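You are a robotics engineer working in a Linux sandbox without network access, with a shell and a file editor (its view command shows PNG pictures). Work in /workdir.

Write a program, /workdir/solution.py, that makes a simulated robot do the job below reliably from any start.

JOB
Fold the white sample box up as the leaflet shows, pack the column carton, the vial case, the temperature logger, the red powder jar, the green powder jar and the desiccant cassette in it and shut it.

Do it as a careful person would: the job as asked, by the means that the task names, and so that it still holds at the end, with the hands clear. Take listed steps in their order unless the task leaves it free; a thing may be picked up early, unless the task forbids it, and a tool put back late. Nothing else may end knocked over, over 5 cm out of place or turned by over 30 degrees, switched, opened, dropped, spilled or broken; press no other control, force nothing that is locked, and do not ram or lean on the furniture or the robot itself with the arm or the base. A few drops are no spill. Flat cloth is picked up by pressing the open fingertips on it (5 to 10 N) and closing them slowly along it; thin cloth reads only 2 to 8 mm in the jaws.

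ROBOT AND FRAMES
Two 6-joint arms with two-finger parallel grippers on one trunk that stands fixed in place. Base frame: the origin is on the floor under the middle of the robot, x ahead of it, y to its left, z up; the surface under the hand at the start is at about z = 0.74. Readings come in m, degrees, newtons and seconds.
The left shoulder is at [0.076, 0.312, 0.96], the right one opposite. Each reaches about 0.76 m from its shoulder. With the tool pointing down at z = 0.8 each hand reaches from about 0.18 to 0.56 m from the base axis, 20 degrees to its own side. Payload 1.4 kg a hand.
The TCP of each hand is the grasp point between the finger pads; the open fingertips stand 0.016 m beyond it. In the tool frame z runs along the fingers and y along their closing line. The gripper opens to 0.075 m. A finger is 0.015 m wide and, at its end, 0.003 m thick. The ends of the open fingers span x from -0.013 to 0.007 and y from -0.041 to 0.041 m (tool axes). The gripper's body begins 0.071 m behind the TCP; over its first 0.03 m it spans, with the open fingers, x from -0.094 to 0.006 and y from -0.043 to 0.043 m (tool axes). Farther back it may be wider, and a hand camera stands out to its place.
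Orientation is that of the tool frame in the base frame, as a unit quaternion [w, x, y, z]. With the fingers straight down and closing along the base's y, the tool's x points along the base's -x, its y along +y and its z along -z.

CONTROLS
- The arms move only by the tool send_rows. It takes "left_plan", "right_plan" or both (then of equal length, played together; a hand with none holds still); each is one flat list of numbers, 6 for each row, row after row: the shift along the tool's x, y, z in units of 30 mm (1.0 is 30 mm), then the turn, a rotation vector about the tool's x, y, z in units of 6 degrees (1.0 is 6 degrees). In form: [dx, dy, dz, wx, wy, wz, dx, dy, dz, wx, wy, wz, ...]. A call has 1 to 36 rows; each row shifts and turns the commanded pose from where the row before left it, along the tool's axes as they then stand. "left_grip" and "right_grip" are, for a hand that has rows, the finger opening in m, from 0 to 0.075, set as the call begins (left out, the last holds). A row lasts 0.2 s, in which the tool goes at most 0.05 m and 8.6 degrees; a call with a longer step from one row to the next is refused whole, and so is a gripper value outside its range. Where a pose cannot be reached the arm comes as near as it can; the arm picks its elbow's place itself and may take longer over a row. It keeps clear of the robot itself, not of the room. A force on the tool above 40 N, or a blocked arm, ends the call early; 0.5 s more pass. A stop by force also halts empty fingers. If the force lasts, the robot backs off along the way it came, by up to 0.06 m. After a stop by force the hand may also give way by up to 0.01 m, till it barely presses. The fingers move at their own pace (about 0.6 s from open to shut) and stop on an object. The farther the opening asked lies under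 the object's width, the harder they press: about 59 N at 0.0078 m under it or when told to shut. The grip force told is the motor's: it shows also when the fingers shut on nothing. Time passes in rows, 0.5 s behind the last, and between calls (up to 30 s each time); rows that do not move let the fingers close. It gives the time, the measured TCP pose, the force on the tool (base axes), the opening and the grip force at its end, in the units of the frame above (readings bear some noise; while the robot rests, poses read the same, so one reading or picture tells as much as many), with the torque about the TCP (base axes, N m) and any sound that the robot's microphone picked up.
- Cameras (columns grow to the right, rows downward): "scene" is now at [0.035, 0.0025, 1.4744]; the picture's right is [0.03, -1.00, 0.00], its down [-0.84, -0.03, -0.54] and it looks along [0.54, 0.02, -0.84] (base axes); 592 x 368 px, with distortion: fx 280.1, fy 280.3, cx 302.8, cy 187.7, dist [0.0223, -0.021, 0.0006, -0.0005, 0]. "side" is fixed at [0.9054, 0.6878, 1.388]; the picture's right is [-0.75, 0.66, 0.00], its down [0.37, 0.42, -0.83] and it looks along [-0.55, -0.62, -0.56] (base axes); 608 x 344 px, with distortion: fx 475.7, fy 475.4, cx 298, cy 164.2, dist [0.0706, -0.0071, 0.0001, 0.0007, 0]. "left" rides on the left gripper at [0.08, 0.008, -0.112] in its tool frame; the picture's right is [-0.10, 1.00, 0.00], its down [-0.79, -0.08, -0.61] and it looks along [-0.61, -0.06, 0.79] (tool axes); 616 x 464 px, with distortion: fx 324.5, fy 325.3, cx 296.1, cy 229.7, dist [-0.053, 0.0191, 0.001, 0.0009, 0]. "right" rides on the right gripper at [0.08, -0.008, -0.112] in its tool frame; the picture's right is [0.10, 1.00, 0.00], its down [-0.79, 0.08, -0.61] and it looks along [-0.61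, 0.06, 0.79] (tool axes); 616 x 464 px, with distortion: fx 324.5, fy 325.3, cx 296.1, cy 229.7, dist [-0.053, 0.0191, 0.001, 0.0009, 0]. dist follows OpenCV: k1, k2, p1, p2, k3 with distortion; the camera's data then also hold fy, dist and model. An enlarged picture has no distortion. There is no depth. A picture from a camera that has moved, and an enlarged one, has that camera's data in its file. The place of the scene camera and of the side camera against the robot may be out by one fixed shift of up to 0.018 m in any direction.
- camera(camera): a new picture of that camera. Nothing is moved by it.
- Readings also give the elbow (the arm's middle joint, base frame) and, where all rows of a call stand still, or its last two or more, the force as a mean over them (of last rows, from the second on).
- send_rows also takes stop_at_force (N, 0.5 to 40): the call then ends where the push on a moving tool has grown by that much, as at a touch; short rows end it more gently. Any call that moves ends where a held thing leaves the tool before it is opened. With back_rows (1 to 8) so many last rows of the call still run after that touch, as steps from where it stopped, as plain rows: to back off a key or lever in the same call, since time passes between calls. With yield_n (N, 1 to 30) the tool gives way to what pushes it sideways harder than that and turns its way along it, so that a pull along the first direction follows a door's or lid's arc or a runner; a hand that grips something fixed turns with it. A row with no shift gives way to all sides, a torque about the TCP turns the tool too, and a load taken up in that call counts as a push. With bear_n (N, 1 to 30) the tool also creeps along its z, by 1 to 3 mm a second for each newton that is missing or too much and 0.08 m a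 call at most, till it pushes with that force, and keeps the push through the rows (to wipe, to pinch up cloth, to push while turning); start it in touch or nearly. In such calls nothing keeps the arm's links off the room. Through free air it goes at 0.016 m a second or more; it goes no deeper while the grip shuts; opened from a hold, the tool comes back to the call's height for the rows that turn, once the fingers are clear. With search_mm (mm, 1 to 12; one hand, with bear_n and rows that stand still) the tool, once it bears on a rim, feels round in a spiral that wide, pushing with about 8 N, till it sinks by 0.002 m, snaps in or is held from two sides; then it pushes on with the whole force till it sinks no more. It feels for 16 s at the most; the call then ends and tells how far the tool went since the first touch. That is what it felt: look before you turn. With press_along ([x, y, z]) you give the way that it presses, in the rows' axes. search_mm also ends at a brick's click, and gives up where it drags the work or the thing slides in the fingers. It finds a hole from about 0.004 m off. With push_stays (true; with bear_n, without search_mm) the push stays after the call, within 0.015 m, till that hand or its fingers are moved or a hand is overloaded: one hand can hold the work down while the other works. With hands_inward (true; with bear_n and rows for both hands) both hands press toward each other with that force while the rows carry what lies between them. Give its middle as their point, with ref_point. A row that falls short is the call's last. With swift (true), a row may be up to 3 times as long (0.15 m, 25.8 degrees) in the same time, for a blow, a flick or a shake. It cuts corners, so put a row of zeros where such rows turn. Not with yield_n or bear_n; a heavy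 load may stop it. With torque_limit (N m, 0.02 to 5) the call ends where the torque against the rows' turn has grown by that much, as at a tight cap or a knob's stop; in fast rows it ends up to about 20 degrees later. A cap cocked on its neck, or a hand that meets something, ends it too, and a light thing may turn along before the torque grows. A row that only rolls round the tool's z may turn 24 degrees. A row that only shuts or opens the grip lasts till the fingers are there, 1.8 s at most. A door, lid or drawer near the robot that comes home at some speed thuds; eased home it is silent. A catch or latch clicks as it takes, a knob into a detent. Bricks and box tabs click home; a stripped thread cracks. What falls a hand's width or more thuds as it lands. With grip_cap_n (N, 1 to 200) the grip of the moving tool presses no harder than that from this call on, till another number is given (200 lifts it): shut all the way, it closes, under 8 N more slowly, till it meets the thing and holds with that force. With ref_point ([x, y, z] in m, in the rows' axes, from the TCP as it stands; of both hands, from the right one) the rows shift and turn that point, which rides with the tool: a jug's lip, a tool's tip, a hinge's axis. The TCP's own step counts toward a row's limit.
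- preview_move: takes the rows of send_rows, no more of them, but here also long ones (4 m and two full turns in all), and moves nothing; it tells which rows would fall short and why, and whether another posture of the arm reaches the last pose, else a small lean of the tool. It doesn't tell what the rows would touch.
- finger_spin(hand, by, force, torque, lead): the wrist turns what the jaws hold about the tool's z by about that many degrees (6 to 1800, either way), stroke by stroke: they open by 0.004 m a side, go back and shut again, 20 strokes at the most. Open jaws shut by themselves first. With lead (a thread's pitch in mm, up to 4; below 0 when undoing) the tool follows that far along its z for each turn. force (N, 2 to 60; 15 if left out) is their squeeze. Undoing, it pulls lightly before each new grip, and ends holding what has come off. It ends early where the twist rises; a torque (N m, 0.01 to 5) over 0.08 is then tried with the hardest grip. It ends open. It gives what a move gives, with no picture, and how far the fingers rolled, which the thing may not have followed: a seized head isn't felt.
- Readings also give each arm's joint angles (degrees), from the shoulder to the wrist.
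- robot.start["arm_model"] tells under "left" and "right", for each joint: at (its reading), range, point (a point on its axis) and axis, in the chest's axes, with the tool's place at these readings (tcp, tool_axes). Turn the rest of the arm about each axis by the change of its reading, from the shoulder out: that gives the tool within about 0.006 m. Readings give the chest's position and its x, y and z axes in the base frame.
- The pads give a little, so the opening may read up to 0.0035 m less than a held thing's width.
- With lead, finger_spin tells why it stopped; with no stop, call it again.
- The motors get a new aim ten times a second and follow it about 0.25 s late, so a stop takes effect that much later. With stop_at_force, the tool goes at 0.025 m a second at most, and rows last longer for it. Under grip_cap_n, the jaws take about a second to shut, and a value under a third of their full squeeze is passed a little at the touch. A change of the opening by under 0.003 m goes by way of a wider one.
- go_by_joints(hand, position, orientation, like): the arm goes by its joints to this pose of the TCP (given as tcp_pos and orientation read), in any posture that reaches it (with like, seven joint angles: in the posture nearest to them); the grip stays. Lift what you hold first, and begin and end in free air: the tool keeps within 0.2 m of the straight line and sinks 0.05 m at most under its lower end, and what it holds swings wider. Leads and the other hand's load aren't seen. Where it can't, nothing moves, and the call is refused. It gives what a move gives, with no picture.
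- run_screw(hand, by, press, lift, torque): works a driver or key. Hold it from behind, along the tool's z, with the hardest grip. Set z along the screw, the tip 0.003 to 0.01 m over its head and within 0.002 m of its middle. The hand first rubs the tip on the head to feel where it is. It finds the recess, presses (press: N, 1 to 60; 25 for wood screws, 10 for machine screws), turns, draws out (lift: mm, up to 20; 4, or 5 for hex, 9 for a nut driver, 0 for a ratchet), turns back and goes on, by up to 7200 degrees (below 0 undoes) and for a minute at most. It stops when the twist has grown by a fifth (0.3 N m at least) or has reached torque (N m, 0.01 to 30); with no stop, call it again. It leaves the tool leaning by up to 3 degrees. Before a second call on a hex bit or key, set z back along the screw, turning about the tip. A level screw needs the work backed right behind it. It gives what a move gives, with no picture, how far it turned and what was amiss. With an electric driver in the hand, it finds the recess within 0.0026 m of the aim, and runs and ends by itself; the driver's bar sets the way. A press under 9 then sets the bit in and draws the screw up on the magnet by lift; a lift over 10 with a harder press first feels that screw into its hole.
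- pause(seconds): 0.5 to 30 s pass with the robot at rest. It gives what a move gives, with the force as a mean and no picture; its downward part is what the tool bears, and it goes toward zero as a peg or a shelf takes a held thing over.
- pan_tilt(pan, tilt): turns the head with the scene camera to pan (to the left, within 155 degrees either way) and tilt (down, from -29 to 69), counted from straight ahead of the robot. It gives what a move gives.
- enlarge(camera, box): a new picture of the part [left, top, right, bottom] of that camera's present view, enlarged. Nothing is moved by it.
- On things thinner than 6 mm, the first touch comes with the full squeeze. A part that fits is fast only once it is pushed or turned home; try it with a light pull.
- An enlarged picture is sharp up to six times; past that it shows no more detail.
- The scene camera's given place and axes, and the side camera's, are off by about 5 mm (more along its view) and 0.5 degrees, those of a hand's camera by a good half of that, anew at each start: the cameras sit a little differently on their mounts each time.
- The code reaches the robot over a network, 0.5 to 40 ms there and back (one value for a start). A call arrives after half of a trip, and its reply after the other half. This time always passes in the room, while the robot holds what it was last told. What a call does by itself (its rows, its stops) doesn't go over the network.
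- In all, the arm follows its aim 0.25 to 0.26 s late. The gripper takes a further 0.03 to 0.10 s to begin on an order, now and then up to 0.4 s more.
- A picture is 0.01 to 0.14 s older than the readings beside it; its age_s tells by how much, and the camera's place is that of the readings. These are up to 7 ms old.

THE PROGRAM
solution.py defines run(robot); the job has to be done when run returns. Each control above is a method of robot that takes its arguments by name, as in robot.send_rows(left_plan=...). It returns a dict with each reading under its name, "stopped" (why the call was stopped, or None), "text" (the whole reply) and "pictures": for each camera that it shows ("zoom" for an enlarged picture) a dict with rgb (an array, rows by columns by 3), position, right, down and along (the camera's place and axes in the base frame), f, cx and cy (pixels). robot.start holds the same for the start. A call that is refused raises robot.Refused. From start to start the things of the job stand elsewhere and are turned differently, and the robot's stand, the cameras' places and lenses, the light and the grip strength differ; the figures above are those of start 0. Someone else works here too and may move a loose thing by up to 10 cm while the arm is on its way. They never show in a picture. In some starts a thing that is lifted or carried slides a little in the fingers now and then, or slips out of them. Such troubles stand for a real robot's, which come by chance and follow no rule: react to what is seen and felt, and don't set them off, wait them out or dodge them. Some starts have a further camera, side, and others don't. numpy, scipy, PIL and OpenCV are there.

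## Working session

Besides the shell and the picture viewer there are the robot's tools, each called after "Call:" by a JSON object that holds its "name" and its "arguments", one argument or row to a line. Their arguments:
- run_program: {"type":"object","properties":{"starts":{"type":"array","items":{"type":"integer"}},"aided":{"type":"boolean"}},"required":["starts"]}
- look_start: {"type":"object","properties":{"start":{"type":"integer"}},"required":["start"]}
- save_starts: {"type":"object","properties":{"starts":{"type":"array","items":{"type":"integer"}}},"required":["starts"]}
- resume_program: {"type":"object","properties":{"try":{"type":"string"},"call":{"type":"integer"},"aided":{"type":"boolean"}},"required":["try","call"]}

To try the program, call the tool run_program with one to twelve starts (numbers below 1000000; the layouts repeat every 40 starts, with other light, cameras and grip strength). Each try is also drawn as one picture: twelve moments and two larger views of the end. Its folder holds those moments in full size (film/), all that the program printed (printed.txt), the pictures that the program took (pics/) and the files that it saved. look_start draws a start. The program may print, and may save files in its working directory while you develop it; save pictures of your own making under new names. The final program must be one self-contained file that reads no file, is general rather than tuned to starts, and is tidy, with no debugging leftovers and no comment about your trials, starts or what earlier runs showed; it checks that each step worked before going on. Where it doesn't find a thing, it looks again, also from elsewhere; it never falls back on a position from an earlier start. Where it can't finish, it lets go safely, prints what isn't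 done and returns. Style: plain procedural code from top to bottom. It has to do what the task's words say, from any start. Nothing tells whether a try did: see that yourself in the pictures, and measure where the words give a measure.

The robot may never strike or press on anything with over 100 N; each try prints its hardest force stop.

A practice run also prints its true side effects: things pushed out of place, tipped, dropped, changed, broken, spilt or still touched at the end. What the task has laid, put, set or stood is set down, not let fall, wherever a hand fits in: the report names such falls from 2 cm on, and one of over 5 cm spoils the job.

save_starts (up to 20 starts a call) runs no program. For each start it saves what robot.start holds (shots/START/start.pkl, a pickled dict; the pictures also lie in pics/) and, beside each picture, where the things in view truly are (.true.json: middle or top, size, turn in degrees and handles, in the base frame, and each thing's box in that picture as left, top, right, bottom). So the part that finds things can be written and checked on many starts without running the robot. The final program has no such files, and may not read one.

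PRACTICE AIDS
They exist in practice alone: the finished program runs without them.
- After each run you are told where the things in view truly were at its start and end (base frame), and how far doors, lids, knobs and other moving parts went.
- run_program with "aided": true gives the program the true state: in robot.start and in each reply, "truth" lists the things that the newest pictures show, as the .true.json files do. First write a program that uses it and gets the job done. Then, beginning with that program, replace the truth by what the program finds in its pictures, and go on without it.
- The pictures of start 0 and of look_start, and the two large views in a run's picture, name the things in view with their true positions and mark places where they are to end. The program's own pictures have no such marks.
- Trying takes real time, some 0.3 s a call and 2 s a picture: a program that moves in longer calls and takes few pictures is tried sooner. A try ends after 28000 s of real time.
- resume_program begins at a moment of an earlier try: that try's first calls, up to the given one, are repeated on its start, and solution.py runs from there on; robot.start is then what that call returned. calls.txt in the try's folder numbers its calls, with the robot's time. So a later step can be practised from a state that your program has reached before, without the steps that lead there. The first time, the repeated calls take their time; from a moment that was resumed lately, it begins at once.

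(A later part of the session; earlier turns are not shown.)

```bash
cd /workdir && wc -l src/*.py && cat go.sh mk.sh && cat src/a_core.py src/b_move.py
```

```text
  117 src/a_core.py
  324 src/b_move.py
   87 src/c_cam.py
  208 src/d_blank.py
   56 src/e_box.py
  198 src/f_look.py
   55 src/f_table.py
   90 src/g_things.py
   99 src/h_shift.py
  222 src/i_crease.py
   68 src/j_ears.py
  151 src/k_front.py
  114 src/l_pack.py
  156 src/m_lid.py
   66 src/n_run.py
 2011 total
#!/bin/bash
# go.sh minutes [staged args]
echo "def run(robot): staged(robot, until=$(( $(date +%s) + 60*$1 )), $2)" > e41.py; ./mk.sh e41.py; date
#!/bin/bash
cd /workdir; cat src/*.py dev.py "$@" g.py > solution.py; python3 -m py_compile solution.py
import cv2
import numpy as np
from scipy.ndimage import map_coordinates
from scipy.optimize import least_squares
from scipy.spatial.distance import cdist
from scipy.spatial.transform import Rotation

# ---------------------------------------------------------------- geometry
# Lengths are in mm and angles in degrees. A pose is a pair (position, rotation matrix).

X, Y, Z = np.eye(3)
DOWN = np.diag([-1.0, 1.0, -1.0])
TABLE = 740.0


def vec(*values):
    return np.array(values, float)


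def norm(v):
    return float(np.linalg.norm(v))


def unit(v):
    return np.asarray(v, float) / np.linalg.norm(v)


def sin(deg):
    return np.sin(np.radians(deg))


def cos(deg):
    return np.cos(np.radians(deg))


def atan2(y, x):
    return np.degrees(np.arctan2(y, x))


def turn(rotvec):
    """Rotation matrix of a rotation vector in degrees."""
    return cv2.Rodrigues(np.radians(np.asarray(rotvec, float)))[0]


def rotvec(R):
    return np.degrees(Rotation.from_matrix(R).as_rotvec())


def blend(a, b, t):
    return a[0] + (b[0] - a[0]) * t, a[1] @ turn(rotvec(a[1].T @ b[1]) * t)


# ---------------------------------------------------------------- arm model

HANDS = ('left', 'right')
MIRROR = {'left': -1, 'right': 1}
ARM_BASE = {'left': vec(60, 300, 960.1), 'right': vec(60, -300, 960.1)}
UPPER_ARM, FOREARM, FOREARM_BEND, WRIST = 264.0, 252.7, 13.75, 74.0
WRIST_TO_TCP = vec(44.5, 0, 166.4)
JOINT_RANGE = np.array([[-148, 173], [-88, 118], [2, 175], [-88, 88], [2, 178], [-118, 118]], float)
JOINT_GIVE = vec(0, 0.04, -0.04, 0.65, 0.35, 0)       # degrees per N m, not seen by the encoders
JOINT_STIFFNESS = vec(75, 75, 75, 11, 11, 11)          # N m per radian
JOINT_LAG = vec(0.15, 0.6, 0.45, 0.2, 0.35, 0.28)     # degrees that friction keeps a joint short of its aim


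def chain(hand, q):
    """The tool's pose, and a point and the axis of each joint."""
    s = MIRROR[hand]
    R1 = turn(Z * s * q[0])
    shoulder = ARM_BASE[hand] + R1 @ X * 20
    elbow = shoulder + R1 @ vec(sin(q[1]), 0, cos(q[1])) * UPPER_ARM
    slope = q[1] + q[2] - FOREARM_BEND
    knuckle = elbow + R1 @ vec(sin(slope), 0, cos(slope)) * FOREARM
    R4 = R1 @ turn(Y * (q[1] + q[2] + q[3]))
    wrist = knuckle + R4 @ Z * WRIST
    R5 = R4 @ turn(X * s * (q[4] - 90))
    R = R5 @ turn(Z * s * q[5])
    points = np.array([ARM_BASE[hand], shoulder, elbow, knuckle, wrist, wrist])
    axes = np.array([s * Z, R1 @ Y, R1 @ Y, R1 @ Y, s * R4 @ X, s * R5 @ Z])
    return (wrist + R @ WRIST_TO_TCP, R), points, axes


def forward(hand, q):
    return chain(hand, q)[0]


def joint_room(q):
    return min((q - JOINT_RANGE[:, 0]).min(), (JOINT_RANGE[:, 1] - q).min())


def inverse(hand, pose):
    """Joint angles for a pose, and the margin left to the joints' ends and to the full stretch."""
    p, R = pose
    s = MIRROR[hand]
    w = p - R @ WRIST_TO_TCP - ARM_BASE[hand]
    swing = atan2(w[1], w[0])
    M = turn(-Z * swing) @ R
    pitch = atan2(M[0, 2], M[2, 2]) % 360
    side = -np.degrees(np.arcsin(np.clip(M[1, 2], -1, 1)))
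    N = (turn(Y * pitch) @ turn(X * side)).T @ M
    out = np.hypot(w[0], w[1]) - 20 - WRIST * sin(pitch)
    up = w[2] - WRIST * cos(pitch)
    span = np.hypot(out, up)
    bend = np.degrees(np.arccos(np.clip((span ** 2 - UPPER_ARM ** 2 - FOREARM ** 2) / (2 * UPPER_ARM * FOREARM), -1, 1)))
    q2 = atan2(out, up) - atan2(FOREARM * sin(bend), UPPER_ARM + FOREARM * cos(bend))
    q3 = bend + FOREARM_BEND
    q = vec(s * swing, q2, q3, pitch - q2 - q3, 90 + s * side, s * atan2(N[1, 0], N[0, 0]))
    return q, min(joint_room(q), UPPER_ARM + FOREARM - span)


def sag(hand, q):
    """How far the arm's own weight bends each joint beyond its reading."""
    (p, R), points, axes = chain(hand, q)
    masses = vec(0, 1.25, 0.85, 0.46, 0.35, 0.75)
    middles = np.vstack([(points[:4] + points[1:5]) / 2, points[4], points[4] + R @ vec(5, 0, 80)])
    levers = np.triu(np.ones((6, 6))) * masses @ middles - np.cumsum(masses[::-1])[::-1, None] * points
    return JOINT_GIVE * 0.00981 * (levers[:, 0] * axes[:, 1] - levers[:, 1] * axes[:, 0])


# ---------------------------------------------------------------- moving

class Trouble(Exception):
    """A step can't be done."""


TIP = vec(0, 0, 16)
PLATE = vec(-200, -450, 835), vec(164, 450, 880)      # the robot's base plate
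ALONG_LINKS = np.array([np.interp(np.arange(4), (t - 1, t, t + 1), (0, 1, 0)) for t in np.r_[0.2:1:0.2, 1:2:1 / 6, 2:3.1:0.5]])
state = {}      # what the program knows of the robot and of the box


def reading(hand):
    reply = state['reply']
    w, x, y, z = reply[hand + '_orientation']
    return np.array(reply[hand + '_tcp_pos']) * 1000, Rotation.from_quat([x, y, z, w]).as_matrix()


def to_true(hand, pose):
    q = inverse(hand, pose)[0]
    p, R = forward(hand, q + state['offsets'][hand] + sag(hand, q))
    return p + state['base_error'][hand], R


def to_read(hand, pose):
    q = inverse(hand, (pose[0] - state['base_error'][hand], pose[1]))[0] - state['offsets'][hand]
    return forward(hand, q - sag(hand, q))


def effort(hand):
    """The torque that each joint exerts beyond its friction."""
    lag = inverse(hand, state['command'][hand])[0] - inverse(hand, reading(hand))[0]
    return np.radians(lag - np.clip(lag, -JOINT_LAG, JOINT_LAG)) * JOINT_STIFFNESS


def where(hand):
    """Where the tool truly is."""
    return to_true(hand, forward(hand, inverse(hand, reading(hand))[0] - JOINT_GIVE * effort(hand)))


def aim(hand):
    """Where the tool has been told to be."""
    return to_true(hand, state['command'][hand])


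def opening(hand):
    return state['reply'][hand + '_opening'] * 1000


def force(hand):
    return np.array(state['reply'][hand + '_ft_force'])


def reachable(hand, poses, margin=3):
    return all(min(inverse(hand, pose)[1], inverse(hand, to_read(hand, pose))[1]) > margin for pose in poses)


def arm_spheres(hand, pose, width):
    """Spheres (x, y, z, radius) that cover a hand and its arm."""
    (p, R), joints, axes = chain(hand, inverse(hand, pose)[0])
    wide = max(width / 2 + 26, 46) - 25
    own = [(x, s * y, z, r) for s in (-1, 1) for x, y, z, r in ((-3, width / 2 + 2, 6, 12), (-20, width / 2 + 3, -35, 26), (-69, wide, -82, 27), (-18, wide, -82, 27))]
    own = np.array(own + [(-44.5, 0, -130, 45), (78, 0, -115, 24)])
    own[:, :3] = p + own[:, :3] @ R.T
    links = np.full((len(ALONG_LINKS) + 1, 4), 42.0)
    links[:-1, :3] = ALONG_LINKS @ joints[1:5]
    links[-1, :3] = joints[4] - axes[4] * MIRROR[hand] * 55
    return np.vstack([own, links])


def clearance(hand, pose, width, theirs):
    """The gap between an arm and the plate or the spheres of the other arm."""
    own = arm_spheres(hand, pose, width)
    arms = cdist(own[:, :3], theirs[:, :3]) - own[:, 3:] - theirs[:, 3]
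    plate = np.linalg.norm(own[:, :3] - own[:, :3].clip(*PLATE), axis=1) - own[:, 3]
    return min(arms.min(), plate.min())


def least(margins):
    """The least of some margins, or the first one that is well below zero."""
    lowest = np.inf
    for margin in margins:
        lowest = min(lowest, margin)
        if lowest < -15:
            break
    return lowest


def room(hand, poses, width=75, other=None):
    """The least margin along some poses: to the joints' ends, to the full stretch and to the robot itself."""
    name = HANDS[1 - HANDS.index(hand)]
    theirs = arm_spheres(name, reading(name) if other is None else other, opening(name))

    def margin(pose):
        q, free = inverse(hand, (pose[0] - state['base_error'][hand], pose[1]))
        return free if free < -15 else min(free, joint_room(q - state['offsets'][hand]), clearance(hand, pose, width, theirs))

    return least(margin(pose) for pose in poses)


def first_fit(options, margin, enough=15):
    """The first option whose margin is enough, or else the one with the most."""
    best = None
    for option in options:
        value = margin(option)
        if best is None or value > best[0]:
            best = value, option
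        if value >= enough:
            break
    return best[1]


def send(plans, grips=None, batch=36, **options):
    """Play lists of poses (as the motors read them), one list for each hand. False if the move was cut short."""
    count = max(len(plan) for plan in plans.values())
    for first in range(0, count, batch):
        args = {hand + '_grip': float(np.clip(width, 0, 75)) / 1000 for hand, width in (grips or {}).items() if width is not None}
        for hand, plan in plans.items():
            rows = []
            for i in range(first, min(first + batch, count)):
                (p0, R0), (p1, R1) = state['command'][hand], plan[min(i, len(plan) - 1)]
                rows += list(R0.T @ (p1 - p0) / 30) + list(rotvec(R0.T @ R1) / 6)
                state['command'][hand] = p1, R1
            args[hand + '_plan'] = [float(value) for value in rows]
        reply = state['reply'] = state['robot'].send_rows(**args, **options)
        state['clicks'] += reply['text'].count('click')
        if reply['stopped'] or 'out of reach' in reply['text']:
            for hand in HANDS if reply['stopped'] else plans:
                state['command'][hand] = reading(hand)
                state['push'][hand] = np.zeros(6)
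                state['lost'][hand] = True
            return False
    return True


def plan(hand, poses, step=40, swivel=7.5, start=None):
    """Cut a way through true poses into rows of at most `step` mm and `swivel` degrees."""
    rows, last = [], start or aim(hand)
    for pose in poses:
        count = max(1, int(np.ceil(max(norm(pose[0] - last[0]) / step, norm(rotvec(last[1].T @ pose[1])) / swivel) - 1e-6)))
        rows += [to_read(hand, blend(last, pose, (i + 1) / count)) for i in range(count)]
        last = pose
    return rows


def move(hand, *poses, step=40, swivel=7.5, grip=None, rest=0, **options):
    rows = plan(hand, poses, step, swivel)
    return send({hand: rows + rows[-1:] * rest}, {hand: grip}, **options)


def shift(hand, by, **options):
    p, R = aim(hand)
    return move(hand, (p + by, R), **options)


def set_grip(hand, width, rows=3, **options):
    return send({hand: [state['command'][hand]] * rows}, {hand: width}, **options)


def regain(hand):
    """After a move that was cut short, give the arm an absolute aim again."""
    if state['lost'][hand]:
        reply = state['reply']
        state['command'][hand] = reading(hand)
        try:
            state['reply'] = state['robot'].go_by_joints(hand=hand, position=reply[hand + '_tcp_pos'],
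                                                         orientation=reply[hand + '_orientation'], like=reply[hand + '_joint angles'])
            state['lost'][hand] = False
        except state['robot'].Refused:
            pass


def by_joints(hand, pose, start=None, count=4):
    """Poses on the way to a pose, evenly spaced in the joints."""
    q0, q1 = inverse(hand, start or aim(hand))[0], inverse(hand, pose)[0]
    return [forward(hand, q0 + (q1 - q0) * i / count) for i in range(1, count)] + [pose]


def way_to(hand, pose):
    """Poses that lead to a pose, with a detour if the straight way comes near the robot itself."""
    start = aim(hand)
    middle, R = by_joints(hand, pose, count=2)[0]
    aside = -Y * MIRROR[hand]
    detours = [(middle + way * far, R) for far in (50, 100, 150) for way in (X, aside, unit(X + aside), Z, unit(X + Z))]
    ways = [by_joints(hand, pose, count=8)] + [by_joints(hand, via, count=5) + by_joints(hand, pose, via, 5) for via in detours]
    enough = min(room(hand, [start, pose]), 20) - 2
    way = first_fit(ways, lambda way: room(hand, way), enough)
    return way[1::2] if way is ways[0] else way


def swing(hand, pose, **options):
    """Go to a pose through free air."""
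    regain(hand)
    state['push'][hand] = np.zeros(6)
    return move(hand, *way_to(hand, pose), step=46, swivel=8.2, **options)


def arrive(hand, *poses, step=40, swivel=7.5, grip=None, within=1.2, tries=3):
    """Move through free air and end exactly at the last pose, leading each joint by its friction."""
    rows = plan(hand, poses, step, swivel)
    goal = inverse(hand, rows[-1])[0]
    now = inverse(hand, reading(hand))[0]
    lead = np.zeros(6)
    for row in rows:
        q = inverse(hand, row)[0]
        lead = np.where(np.abs(q - now) > 0.15, np.sign(q - now) * JOINT_LAG, lead)
        now = np.where(np.abs(q - now) > 0.15, q, now)
    if not send({hand: rows + [forward(hand, goal + lead)] * 2}, {hand: grip}):
        return False
    for _ in range(tries):
        p, R = where(hand)
        if norm(p - poses[-1][0]) < within and norm(rotvec(R.T @ poses[-1][1])) < within / 2:
            break
        miss = goal - inverse(hand, reading(hand))[0]
        lead = np.where(np.abs(miss) < 0.1, lead, np.where(miss * lead > 0, lead + miss * 0.8, np.sign(miss) * JOINT_LAG * 0.7))
        if np.abs(miss).max() > 3 or not send({hand: [forward(hand, goal + lead.clip(-3 * JOINT_LAG, 3 * JOINT_LAG))] * 2}):
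            return False
    return True


def wrench(R, push, point=TIP, torque=(0, 0, 0)):
    """A push (N) at a point of the tool, as a force and a torque (N m) about the TCP."""
    return np.concatenate([push, np.cross(R @ point / 1000, push) + torque])


def loaded(hand, pose, load):
    """The aim that makes the soft arm, held up at this pose, exert a wrench."""
    q = inverse(hand, pose)[0]
    (p, R), points, axes = chain(hand, q)
    torque = np.sum(axes * (np.cross((p - points) / 1000, load[:3]) + load[3:]), 1)
    return forward(hand, q + np.degrees(torque / JOINT_STIFFNESS) + JOINT_GIVE * torque)


def glide_rows(hand, poses, pushes=None, step=4, swivel=4):
    """Rows that follow poses closely and push on the way as given; each joint is led by its friction."""
    pushes = np.atleast_2d(np.zeros(3) if pushes is None else np.asarray(pushes, float))
    pushes = [push if len(push) == 6 else wrench(pose[1], push) for pose, push in zip(poses, np.broadcast_to(pushes, (len(poses), pushes.shape[1])))]
    last, before, rows = where(hand), state['push'][hand], []
    lead = np.clip(inverse(hand, state['command'][hand])[0] - inverse(hand, reading(hand))[0], -JOINT_LAG, JOINT_LAG) * (norm(before) == 0)
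    q = inverse(hand, last)[0]
    for pose, push in zip(poses, pushes):
        need = max(norm(pose[0] - last[0]) / step, norm(rotvec(last[1].T @ pose[1])) / swivel, norm(push - before) / 4)
        count = max(1, int(np.ceil(need - 1e-6)))
        for i in range(1, count + 1):
            here = blend(last, pose, i / count)
            change = inverse(hand, here)[0] - q
            q = q + change
            lead = np.clip(lead + 4 * change, -JOINT_LAG, JOINT_LAG)
            bearing = loaded(hand, here, before + (push - before) * i / count)
            rows.append(forward(hand, inverse(hand, bearing)[0] + lead))
        last, before = pose, push
    state['push'][hand] = np.array(before)
    return plan(hand, rows, step=max(step, 20) + 10)


def glide(hand, poses, pushes=None, step=4, swivel=4, grip=None, rest=1, **options):
    rows = glide_rows(hand, poses, pushes, step, swivel)
    return send({hand: rows + rows[-1:] * rest}, {hand: grip}, **options)


def glide_both(poses, pushes, rest=2):
    """Glide with both hands at once; both arguments are dicts by hand."""
    rows = {hand: glide_rows(hand, poses[hand], pushes[hand]) for hand in HANDS}
    count = max(len(own) for own in rows.values())
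    return send({hand: [own[i * len(own) // count] for i in range(count)] + own[-1:] * rest for hand, own in rows.items()})


def raised(pose, by):
    return pose[0] + Z * by, pose[1]


def eased(hand, pose):
    """A pose, tilted about the fingertips if the wrist would be at the end of its range."""
    for _ in range(5):
        q = inverse(hand, pose)[0]
        R = turn(-chain(hand, q)[2][3] * max(q[3] - 82, 0) * 0.5) @ pose[1]
        pose = pose[0] + (pose[1] - R) @ TIP, R
    return pose


def lift_off(hand, by=80, **options):
    pose = where(hand)
    glide(hand, [raised(pose, 2), eased(hand, raised(pose, by))], step=20, rest=0, **options)
    regain(hand)


def park_pose(hand, spin=0):
    return forward(hand, vec(-28, -20, 97, 68, 90, spin))


def park(*hands):
    """Swing hands out of the scene camera's view."""
    for _ in range(2):
        goals = {hand: park_pose(hand, np.clip(inverse(hand, where(hand))[0][5], -55, 80)) for hand in hands}
        hands = [hand for hand in hands if norm(where(hand)[0] - goals[hand][0]) > 40]
        for hand in hands:
            regain(hand)
            state['push'][hand] = np.zeros(6)
        if not hands or send({hand: plan(hand, way_to(hand, goals[hand]), 46, 8.2) for hand in hands}):
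            break


def withdraw(hand, by=35):
    """Turn the whole arm outward about its base."""
    q = inverse(hand, aim(hand))[0]
    return move(hand, *by_joints(hand, forward(hand, q - vec(by, 0, 0, 0, 0, 0))))


def begin(robot):
    start = robot.start
    state.update(robot=robot, reply=start, offsets={}, base_error={}, mount={}, mount_error={}, command={}, push={}, lost={}, clicks=0)
    for hand in HANDS:
        state['command'][hand] = p, _ = reading(hand)
        state['lost'][hand] = False
        state['push'][hand] = np.zeros(6)
        state['offsets'][hand] = np.zeros(6)
        state['base_error'][hand] = np.zeros(3)
        state['mount_error'][hand] = np.zeros(6)
        R = Rotation.from_matrix(np.array(start['arm_model'][hand]['tool_axes']).T).as_matrix()
        at, axes = given_pose(start['pictures'][hand])
        state['mount'][hand] = R.T @ (at - p), R.T @ axes
    state['scene_error'] = np.zeros(6)
```

```bash
cd /workdir && cat src/e_box.py src/h_shift.py
```

```text
# ---------------------------------------------------------------- the box as hinged panels

SIDES = {'near': -1, 'far': 1}


def both_halves(half):
    return half + [(-x, y) for x, y in half[::-1]]


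def panel_table():
    """For each panel: its parent, a point of its crease, the way outward from it, and its outline in the flat blank."""
    panels = {'bottom': (None, (0, 0), (0, 1), both_halves([(101.5, -86.6), (101.5, 86.6)])),
              'front wall': ('bottom', (0, 86.6), (0, 1), both_halves([(103, 86.6), (103, 134.6)])),
              'wall top': ('front wall', (0, 134.6), (0, 1), both_halves([(103, 134.6), (99.1, 141.4)])),
              'inner wall': ('wall top', (0, 141.4), (0, 1),
                             both_halves([(99.1, 141.4), (96.2, 186.7), (73, 186.7), (72, 189.7), (40, 189.7), (39, 186.7)])),
              'back wall': ('bottom', (0, -86.6), (0, -1), both_halves([(103, -86.6), (103, -135.1)])),
              'lid': ('back wall', (0, -135.1), (0, -1), both_halves([(98.2, -135.1), (98.2, -297.4)])),
              'lid flap': ('lid', (0, -297.4), (0, -1), both_halves([(92.1, -297.4), (92.1, -302.2), (80.8, -340.4)]))}
    for side, s in SIDES.items():
        for name, parent, crease, out, outline in (
                ('wall', 'bottom', (101.5, 0), (1, 0), [(101.5, -83.1), (150, -83.1), (150, 83.1), (101.5, 83.1)]),
                ('front ear', side + ' wall', (126.5, 83.1), (0, 1), [(105, 83.1), (148.1, 83.1), (148.1, 122.1), (138.1, 142.2), (105, 142.2)]),
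                ('back ear', side + ' wall', (126.5, -83.1), (0, -1), [(105, -83.1), (148.1, -83.1), (148.1, -121), (138, -140.9), (105, -140.9)]),
                ('wing', 'lid', (98.2, -232), (1, 0), [(98.2, -143), (109.2, -146.1), (125, -163.2), (137.4, -186.6), (137.4, -278.3), (98.2, -293.8)])):
            panels[side + ' ' + name] = parent, (s * crease[0], crease[1]), (s * out[0], out[1]), [(s * x, y) for x, y in outline]
    return {name: (parent, vec(*crease, CARD / 2), vec(*out, 0), np.array([(x, y, CARD / 2) for x, y in outline]))
            for name, (parent, crease, out, outline) in panels.items()}


PANELS = panel_table()


def panel_pose(name, place=None, angles=None):
    """The pose that takes a panel's points in the flat blank to where they are now."""
    parent, crease, out, _ = PANELS[name]
    if parent is None:
        return box_pose(state['place'] if place is None else place)
    R = turn(np.cross(out, Z) * (state['angles'] if angles is None else angles)[name])
    return compose(panel_pose(parent, place, angles), (crease - R @ crease, R))


def on_box(*point):
    p, B = box_pose(state['place'])
    return p + B @ vec(*point)


def box_axes():
    return box_pose(state['place'])[1]


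def panel_corners(name, place=None):
    p, R = panel_pose(name, place)
    return p + PANELS[name][3] @ R.T


# ---------------------------------------------------------------- moving the box to where a step has room

HANDY = vec(395, -200, 0)       # where both arms reach the box best


def wall_pose(name, side, height, place):
    """The tool astride a side wall, its fingertips `height` mm up the wall."""
    p, R = panel_pose(name, place, {name: max(state['angles'][name], 75)})
    _, point, out, _ = PANELS[name]
    up, inward = R @ out, R @ Z
    axes = np.array([np.cross(side * inward, -up), side * inward, -up]).T
    return p + R @ point + up * height - axes @ TIP, axes


def bottom_pose(spot, spin, height, place):
    """The open fingertips `height` mm over a spot of the box's bottom."""
    p, B = box_pose(place)
    R = B @ turn(Z * spin) @ DOWN
    return p + B @ vec(*spot, CARD + height) - R @ TIP, R


def best_hold(places):
    """A way to take the box along through some places: the poses above and along the way, whether a wall is gripped, and the margin."""
    holds = [([wall_pose(side + ' wall', way, height, place) for height, place in [(95, places[0])] + [(26, place) for place in places]], True)
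             for side in SIDES if state['angles'][side + ' wall'] > 60 for way in (1, -1)]
    if state['angles']['front wall'] < 20 and places[0][2] == places[-1][2]:
        holds += [([bottom_pose((x, -30), spin, height, place) for height, place in [(80, places[0])] + [(0, place) for place in places]], False)
                  for x in (0, -40, 40) for spin in (0, 45)]
    poses, gripped = first_fit(holds, lambda hold: room('right', hold[0], 40))
    return poses, gripped, room('right', poses, 40)


def places_to(goal):
    return [state['place'] + (goal - state['place']) * t for t in np.linspace(0, 1, 5)]


def shift_box(goal):
    """Slide the box to a new place, by a wall or with the fingertips pressed on its bottom."""
    (above, *way), gripped, _ = best_hold(places_to(goal))
    if gripped:
        if swing('right', above, grip=36, grip_cap_n=200) and arrive('right', way[0], step=20, within=2) and set_grip('right', 0, grip_cap_n=25):
            glide('right', way[1:], step=10, swivel=3)
        set_grip('right', 36, rows=2, grip_cap_n=200)
    elif swing('right', above, grip=75, grip_cap_n=200) and glide('right', [raised(way[0], 8), way[0]], [np.zeros(3), -Z * 6], step=12):
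        pull = unit(way[-1][0] - way[0][0]) * 3
        if glide('right', way[1:], -Z * 6 + pull, step=7):
            glide('right', way[-1:], -Z * 6 + pull + np.clip(way[-1][0] - where('right')[0], -25, 25) * vec(0.16, 0.16, 0), rest=3)
    log('  shifted', 'wall' if gripped else 'drag')
    lift_off('right', 75)
    look(expected=goal)


def box_free(place):
    """How far the box, at some place, is from the other things."""
    outlines = [panel_corners(name, place) for name in PANELS]
    points = np.vstack([a + (np.roll(a, 1, 0) - a) * t for a in outlines for t in (0, 0.25, 0.5, 0.75)])
    return free_round(points[points[:, 0] > state['table edge']])


def on_table(*points):
    """How far some points keep from the table's edge and from other things."""
    return min(np.min(np.array(points)[:, 0]) - state['table edge'] + 6, free_round(np.array(points)) + 6)


def make_room(margin, needed=6):
    """Move the box, if need be, to a place where `margin()` is good."""
    def worth(place):
        now = state['place']
        weight = box_pose(place)[0] + box_pose(place)[1] @ vec(0, -75, 0)
        value = min(min(weight[0], place[0]) - state['table edge'] - 50, box_free(place) + 6)
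        if value > 0:
            state['place'] = place
            value = min(value, margin())
            state['place'] = now
        if value > 0:
            way = places_to(place)
            value = min(value, best_hold(way)[2] + 10, 20 * (min(box_free(between) for between in way[1:-1]) - min(box_free(now), 4) + 2))
        return value

    def cost(place):
        return norm((place - state['place']) * vec(1, 0.7, 3)) + 0.8 * norm((place - HANDY) * vec(1, 0.7, 4))

    for _ in range(3):
        if margin() >= needed:
            return
        flat = max(state['angles'][side + ' wall'] for side in SIDES) <= 60
        turns = [state['place'][2]] if flat else range(-24, 25, 8)
        places = sorted((vec(x, y, angle) for x in range(320, 501, 12) for y in range(-368, 25, 28) for angle in turns), key=cost)
        cheapest = cost(places[0])
        goal = first_fit(places[:900], lambda place: worth(place) - 0.03 * max(cost(place) - cheapest - 60, 0), needed + 5)
        log('  make room', round(margin()), goal, round(worth(goal)))
        if worth(goal) < margin() + 3 or norm((goal - state['place']) * vec(1, 1, 3)) < 8:
            return
        state['shifts'] += 1
        if state['shifts'] > 30:
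            raise Trouble('no good place was found for the box')
        shift_box(goal)
```

```bash
cd /workdir && cat src/i_crease.py src/j_ears.py
```

```text
# ---------------------------------------------------------------- creasing a flap with one hand
# One finger pins the card behind the crease, the other catches the flap's edge; the hand rolls and closes.
# A crease springs back to a fixed share of the angle that it was held at.

WIDTH = {'near wall': 48.5, 'far wall': 48.5, 'near wing': 39.2, 'far wing': 39.2, 'lid flap': 43.0, 'inner wall': 45.3, 'front wall': 56.3}
SPRING_BACK = 0.58
FLEX = 2.8      # fingertips that bear down stand so much farther out than they are read
SIDE_WALLS = 'near wall', 'far wall'


def flap_angle(name):
    return state['angles'][name] + (state['angles']['wall top'] if name == 'inner wall' else 0)


def crease_at(name, side, along):
    _, point, out, _ = PANELS[name]
    out = box_axes() @ out
    axis = np.cross(out, Z)
    hinge = on_box(point[0], point[1], CARD) + axis * along
    return dict(name=name, hinge=hinge, out=out, axis=axis, side=side, width=WIDTH[name], angle=flap_angle(name),
                flex=-FLEX * out[:2] @ unit((hinge - ARM_BASE['right'])[:2]), upright=np.array([np.cross(side * out, -Z), side * out, -Z]).T)


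def bite_pose(crease, pin, width, roll, lift=0):
    """The pose with one fingertip `pin` mm behind the crease."""
    R = turn(crease['axis'] * roll) @ crease['upright']
    return crease['hinge'] - crease['out'] * pin + Z * lift - R @ vec(-3, -crease['side'] * width / 2, 16), R


def bite_room(crease):
    spots = [crease['hinge'] - crease['out'] * 25]
    if crease['angle'] < 13:
        spots.append(crease['hinge'] + crease['out'] * (crease['width'] + 6))
    steps = (45, 75, 0), (15, 55, 36), (5, 60, -2), (25, 8, 32), (20, 75, 0, 80), (55, 35, 34)
    support = on_table(*spots)
    return support if support < 0 else min(support, room('right', [bite_pose(crease, *step) for step in steps]) - 8)


def best_crease(name, liked):
    """The place along a crease, and the way round of the hand, that leave the arm room."""
    shifts = (25, 10) if name in HEM else (0, -22, 22)
    creases = [crease_at(name, side, -along * side) for side in (liked, -liked) for along in shifts]
    return first_fit(creases, lambda crease: min(bite_room(crease), 20) - 6 * (crease['side'] != liked), 15)


def bite_now(crease):
    """The present distance of the pin behind the crease, the opening and the roll."""
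    p, R = where('right')
    width = opening('right')
    pin = (crease['hinge'] - p - R @ vec(0, -crease['side'] * width / 2, 16)) @ crease['out']
    return pin, width, atan2(R[:, 2] @ crease['out'], -R[2, 2])


def bear(crease, steps, press, inward=0.28, share=1, **options):
    """Go through (pin, opening, roll) steps while the pin bears down.
    `inward` is the push away from the flap and `share` the load on the pin, both as parts of the whole."""
    def load(pose, width, press, inward):
        full = wrench(pose[1], -Z - crease['out'] * inward, vec(0, -crease['side'] * (width / 2 + 1.5) * share, 16)) * press
        bend = np.abs(inverse('right', loaded('right', pose, full))[0] - inverse('right', pose)[0]).max()
        return full * min(1, 24 / bend, state['most press'] / press)

    poses = [bite_pose(crease, *step) for step in steps]
    loads = [load(pose, step[1], press, inward) for pose, step in zip(poses, steps)]
    # A call may only end with the arm trailing its aim by a modest way.
    ends = [load(poses[-1], steps[-1][1], press * part, inward * way) for part, way in ((1, 1), (1, 0.7), (1, 0.4), (1, 0), (0.8, 0), (0.6, 0))]
    last = first_fit(ends, lambda end: 44 + 3.3 * norm(end[:3]) - norm(loaded('right', poses[-1], end)[0] - poses[-1][0]), 0)
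    rows = glide_rows('right', poses, loads, options.pop('step', 4), options.pop('swivel', 3))
    rows += rows[-1:] * options.pop('rest', 0)
    if last is not ends[0]:
        rows += plan('right', [loaded('right', poses[-1], last)], 30, start=to_true('right', rows[-1]))
        state['push']['right'] = last
    done = send({'right': rows}, {'right': options.pop('grip', None)}, **options)
    if not done:
        trace(crease, 'stop')
        state['most press'] = max(min(state['most press'], press) * 0.9, 18) - 2
    return done


def straddle(crease, pin):
    """Set the open jaws down astride the flap."""
    high, first = 15 + crease['width'] * sin(min(crease['angle'], 90)), pin
    if crease['name'] == 'front wall':
        high, first = high + 48, pin - 5 - max(48 * cos(crease['angle'] + flap_angle('inner wall')), 0)
    way = [bite_pose(crease, first, 75, -2, high), bite_pose(crease, first, 75, -2, max(high - 30, 12)), bite_pose(crease, pin, 75, -2, 7)]
    return (swing('right', bite_pose(crease, first, 75, -2, max(high, 75)), grip=75, grip_cap_n=200)
            and glide('right', way, step=15, swivel=7, rest=0) and bear(crease, [(pin, 75, -2)], 6, 0, 0, step=3))


def widest_pin(crease):
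    """How far behind the crease the pin may stand with the other finger still beyond the flap's edge."""
    return 69 - crease['width'] * cos(crease['angle']) - 1.3 * sin(crease['angle'])


def roll_up(crease, start, end, press, stop=3, **options):
    """Roll about the pin with the flap's edge held in the jaws, which close no farther than `stop`."""
    def span(pin, roll):
        rise = crease['width'] * sin(crease['angle']) + pin * sin(roll)
        return pin * cos(roll) + np.sqrt(max(crease['width'] ** 2 - rise ** 2, 0))

    pin, width, _ = bite_now(crease)
    steps = [(pin, max(width + span(pin, roll) - span(pin, start), stop), roll) for roll in np.linspace(start, end, 4)[1:]]
    done = bear(crease, steps, press, rest=1, **options)
    if done: trace(crease, 'roll')
    return done


def jaw_opening(crease, pin, roll, angle):
    """The opening at which the free finger holds the flap at an angle."""
    pin += crease['flex']
    if angle < 90 + roll:
        width = min(crease['width'], 49.5)
        return (pin + width * cos(angle) + 1.5 * sin(angle)) * cos(roll) + (width * sin(angle) - 1.3) * sin(roll)
    slope = -sin(angle) / cos(angle)
    return (0.4 + slope * pin) / (sin(roll) + slope * cos(roll))


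def let_go(crease):
    pin, width, roll = bite_now(crease)
    if width < 66 and not state['lost']['right']:
        bear(crease, [(pin, 75, roll)], 10, 0, step=9, grip=75, grip_cap_n=200)
    if crease['name'] == 'front wall' and flap_angle('inner wall') > 40:
        way = (pin + 2, 75, roll, 4), (max(pin, 25), 75, roll * 0.8, 25), (25, 75, roll * 0.3, 85), (25, 75, 0, 115)
    else:
        way = (pin, 75, roll, 3), (pin, 75, roll * 0.6, 25), (min(pin, 25), 75, 0, 80)
    glide('right', [bite_pose(crease, *step) for step in way], step=14, swivel=7, grip=75, grip_cap_n=200, rest=0)
    regain('right')


def dwell(seconds):
    set_grip('right', None, rows=int(seconds * 5))


def lift_flap(crease):
    """Raise a flap that lies flat."""
    pin = 68 - crease['width'] * cos(crease['angle'])
    if straddle(crease, pin) and bear(crease, [(pin, 68, -2)], 6, 0, 0, grip=0, grip_cap_n=5, rest=3):
        pin, width, _ = bite_now(crease)
        if width > crease['width'] - 6 and bear(crease, [(pin, width, -3.5)], 24, share=0.3) and set_grip('right', 0, rows=2, grip_cap_n=16):
            trace(crease, 'firm')
            if roll_up(crease, -3, 16, 24) and roll_up(crease, 16, 34, 24, grip_cap_n=11):
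                dwell(1.5)


def catch_flap(crease, pin, stop, roll):
    """Close on the edge of a partly raised flap, no farther than `stop`, and roll it up. True if the pin kept its place."""
    if not (straddle(crease, pin) and bear(crease, [(pin, 75, -2)], 22, share=0.8)
            and bear(crease, [(pin, 67, -2)], 22, share=0.8, grip=stop, grip_cap_n=11, rest=2) and roll_up(crease, -2, 15, 22, stop)):
        return False
    pin = bite_now(crease)[0]
    return roll_up(crease, 15, roll, 22, stop, grip_cap_n=9) and bite_now(crease)[0] > pin - 4


def tip_flap(crease, target):
    """Turn a partly raised flap over to an angle, or as far as it goes without the box slipping."""
    pin = widest_pin(crease)
    going = catch_flap(crease, pin, jaw_opening(crease, pin - 3, 25, target - 18), 30)
    for _ in range(4):
        pin, width, _ = bite_now(crease)
        last = jaw_opening(crease, pin - 1, 30, target)
        if not going or not last + 2.5 < width < jaw_opening(crease, pin, 30, 75):
            break
        goal = max(width - 18, last)
        cap = 13 if width > jaw_opening(crease, pin, 30, 92) else 25
        going = bear(crease, [(pin, goal, 30)], 22 if cap < 20 else 19, 0.25, rest=1, grip=goal, grip_cap_n=cap) and opening('right') < width - 3
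        trace(crease, 'draw')
    if not state['lost']['right']:
        dwell(3)


def overbend_flap(crease, target):
    """Bend a standing flap far over and keep it there a while, so that it springs back to upright."""
    def bend(angle, most, load, cap=40, rest=0):
        pin, radius = bite_now(crease)[0], 0.65 * crease['width']
        roll = min(atan2(radius * sin(angle), pin + crease['flex'] + radius * cos(angle)), most)
        width = min(jaw_opening(crease, pin, roll, angle), 73)
        done = bear(crease, [(pin, width, roll)], *load, rest=rest, grip=width, grip_cap_n=cap)
        if done: trace(crease, 'flat %d' % angle)
        return done

    pin = min(widest_pin(crease) + 1, crease['width'] + 15)
    if not (straddle(crease, pin) and bear(crease, [(pin, 75, -2), (pin, 75, 10)], 18, 0.15, swivel=5)):
        return
    for angle, roll, load in ((77, 26, (18, 0.22, 1)), (112, 30, (18, 0.22, 1)), (132, 35, (20, 0.25, 0.5)), (152, 25, (18, 0.1, 0))):
        if crease['angle'] + 7 < angle < target - 6 and not (angle > 140 and crease['name'] in SIDE_WALLS) and not bend(angle, roll, load):
            return
    if crease['name'] in SIDE_WALLS:
        # The ears scrape on the bottom from here on, so the outer finger has to bear the load.
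        pin, width, roll = bite_now(crease)
        if bear(crease, [(pin, width, roll - 3)], 25, 0.28, -1, rest=1):
            trace(crease, 'shift')
            bend(target, 34, (25, 0.25, -1), 18, 26)
    else:
        bend(target, 30, (18, 0.1, 0), 40, 26)


def crease_flap(name, rest, good, fair):
    """Work a flap until it stands by itself at about `rest` degrees; `good` is enough, and `fair` will do after some tries."""
    target, bends, liked = rest / SPRING_BACK, 0, -1 if name == 'far wall' else 1
    ears = [name.replace('wall', end + ' ear') for end in ('front', 'back') if name in SIDE_WALLS]
    state['most press'] = 25
    for _ in range(12):
        if flap_angle(name) >= (good if bends < 3 else fair):
            return
        make_room(lambda: bite_room(best_crease(name, liked)), 3)
        crease = best_crease(name, liked)
        state['most press'] = min(state['most press'] + 2, 25)
        trace(crease, '-- ' + name)
        if crease['angle'] < 13:
            lift_flap(crease)
        elif crease['angle'] < 45:
            tip_flap(crease, min(target, 124))
        else:
            overbend_flap(crease, min(target + 4 * bends, 172))
            bends += 1
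        let_go(crease)
        look(name, *ears)
        if flap_angle(name) < crease['angle'] + 2:
            liked = -crease['side']
    if flap_angle(name) < fair:
        raise Trouble('the %s would not stay up' % name)


# ---------------------------------------------------------------- the ears

EARS = ('near', 'front'), ('near', 'back'), ('far', 'back'), ('far', 'front')


def ear_name(ear):
    return '%s %s ear' % ear


def ear_pose(ear, way, angle, height=26, lead=0):
    """The tool astride an ear that is turned by `angle`. `way` tells whether the fingers' straight edge faces the ear's end or its crease;
    `lead` turns the tool further than the ear."""
    name, wall = ear_name(ear), ear[0] + ' wall'
    p, R = panel_pose(name, angles={name: angle, wall: 85})
    out, up = PANELS[name][2], X * SIDES[ear[0]]
    axes = panel_pose(name, angles={name: angle + lead, wall: 85})[1] @ np.array([way * out, np.cross(-up, way * out), -up]).T
    return p + R @ (up * (101.5 + height) + out * (83.1 + 41 + way * 9) + Z * CARD / 2) - axes @ TIP, axes


def ear_foot(ear):
    """The spot under the ear's wall on which the hand bears down."""
    return on_box(SIDES[ear[0]] * 101.5, 15 if ear[1] == 'front' else -15, 0)


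def ear_room(ear, way, lead):
    start = state['angles'][ear_name(ear)]
    poses = ear_pose(ear, way, start, 85, lead), ear_pose(ear, way, 150), ear_pose(ear, way, 70), ear_pose(ear, way, start, 26, lead)
    support = on_table(ear_foot(ear)) - 14
    return support if support < -15 else min(support, room('right', poses, 10))


def best_ear_grip(ear):
    return first_fit([(way, lead) for lead in (0, 12, 24) for way in (-1, 1)], lambda grip: ear_room(ear, *grip), 8)


def turn_ear(ear):
    """Clamp an ear and turn it far round its crease, bearing down through it so that the box stays put."""
    start = state['angles'][ear_name(ear)]
    foot = ear_foot(ear)
    way, lead = best_ear_grip(ear)

    def turn_to(angles, press, **options):
        poses = [ear_pose(ear, way, angle) for angle in angles]
        return glide('right', poses, [wrench(R, -Z * press, R.T @ (foot - p)) for p, R in poses], step=10, swivel=7.5, **options)

    if (swing('right', ear_pose(ear, way, start, 85, lead), grip=40, grip_cap_n=200)
            and glide('right', [ear_pose(ear, way, start, 26, lead)], step=15, rest=0) and set_grip('right', 0, rows=4, grip_cap_n=55)
            and opening('right') > 1 and turn_to([start + lead], 7) and turn_to(np.linspace(start + lead, 148, 10)[1:], 7, rest=25)):
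        turn_to((130, 110, 90), 5, rest=0)
    p, R = where('right')
    glide('right', [(p, R), (p, R), (p - R[:, 2] * 65, R)], step=12, grip=25, grip_cap_n=200, rest=0)
    regain('right')


def fold_ears():
    for _ in range(3):
        for ear in EARS:
            todo = [other for other in EARS if state['angles'][ear_name(other)] < 78]
            if ear in todo:
                if ear_room(ear, *best_ear_grip(ear)) < 5:
                    make_room(lambda: least(ear_room(other, *best_ear_grip(other)) for other in todo), 5)
                    make_room(lambda: ear_room(ear, *best_ear_grip(ear)), 5)
                turn_ear(ear)
                look(ear_name(ear))
    if min(state['angles'][ear_name(ear)] for ear in EARS) < 68:
        raise Trouble('the ears would not stay in')
```

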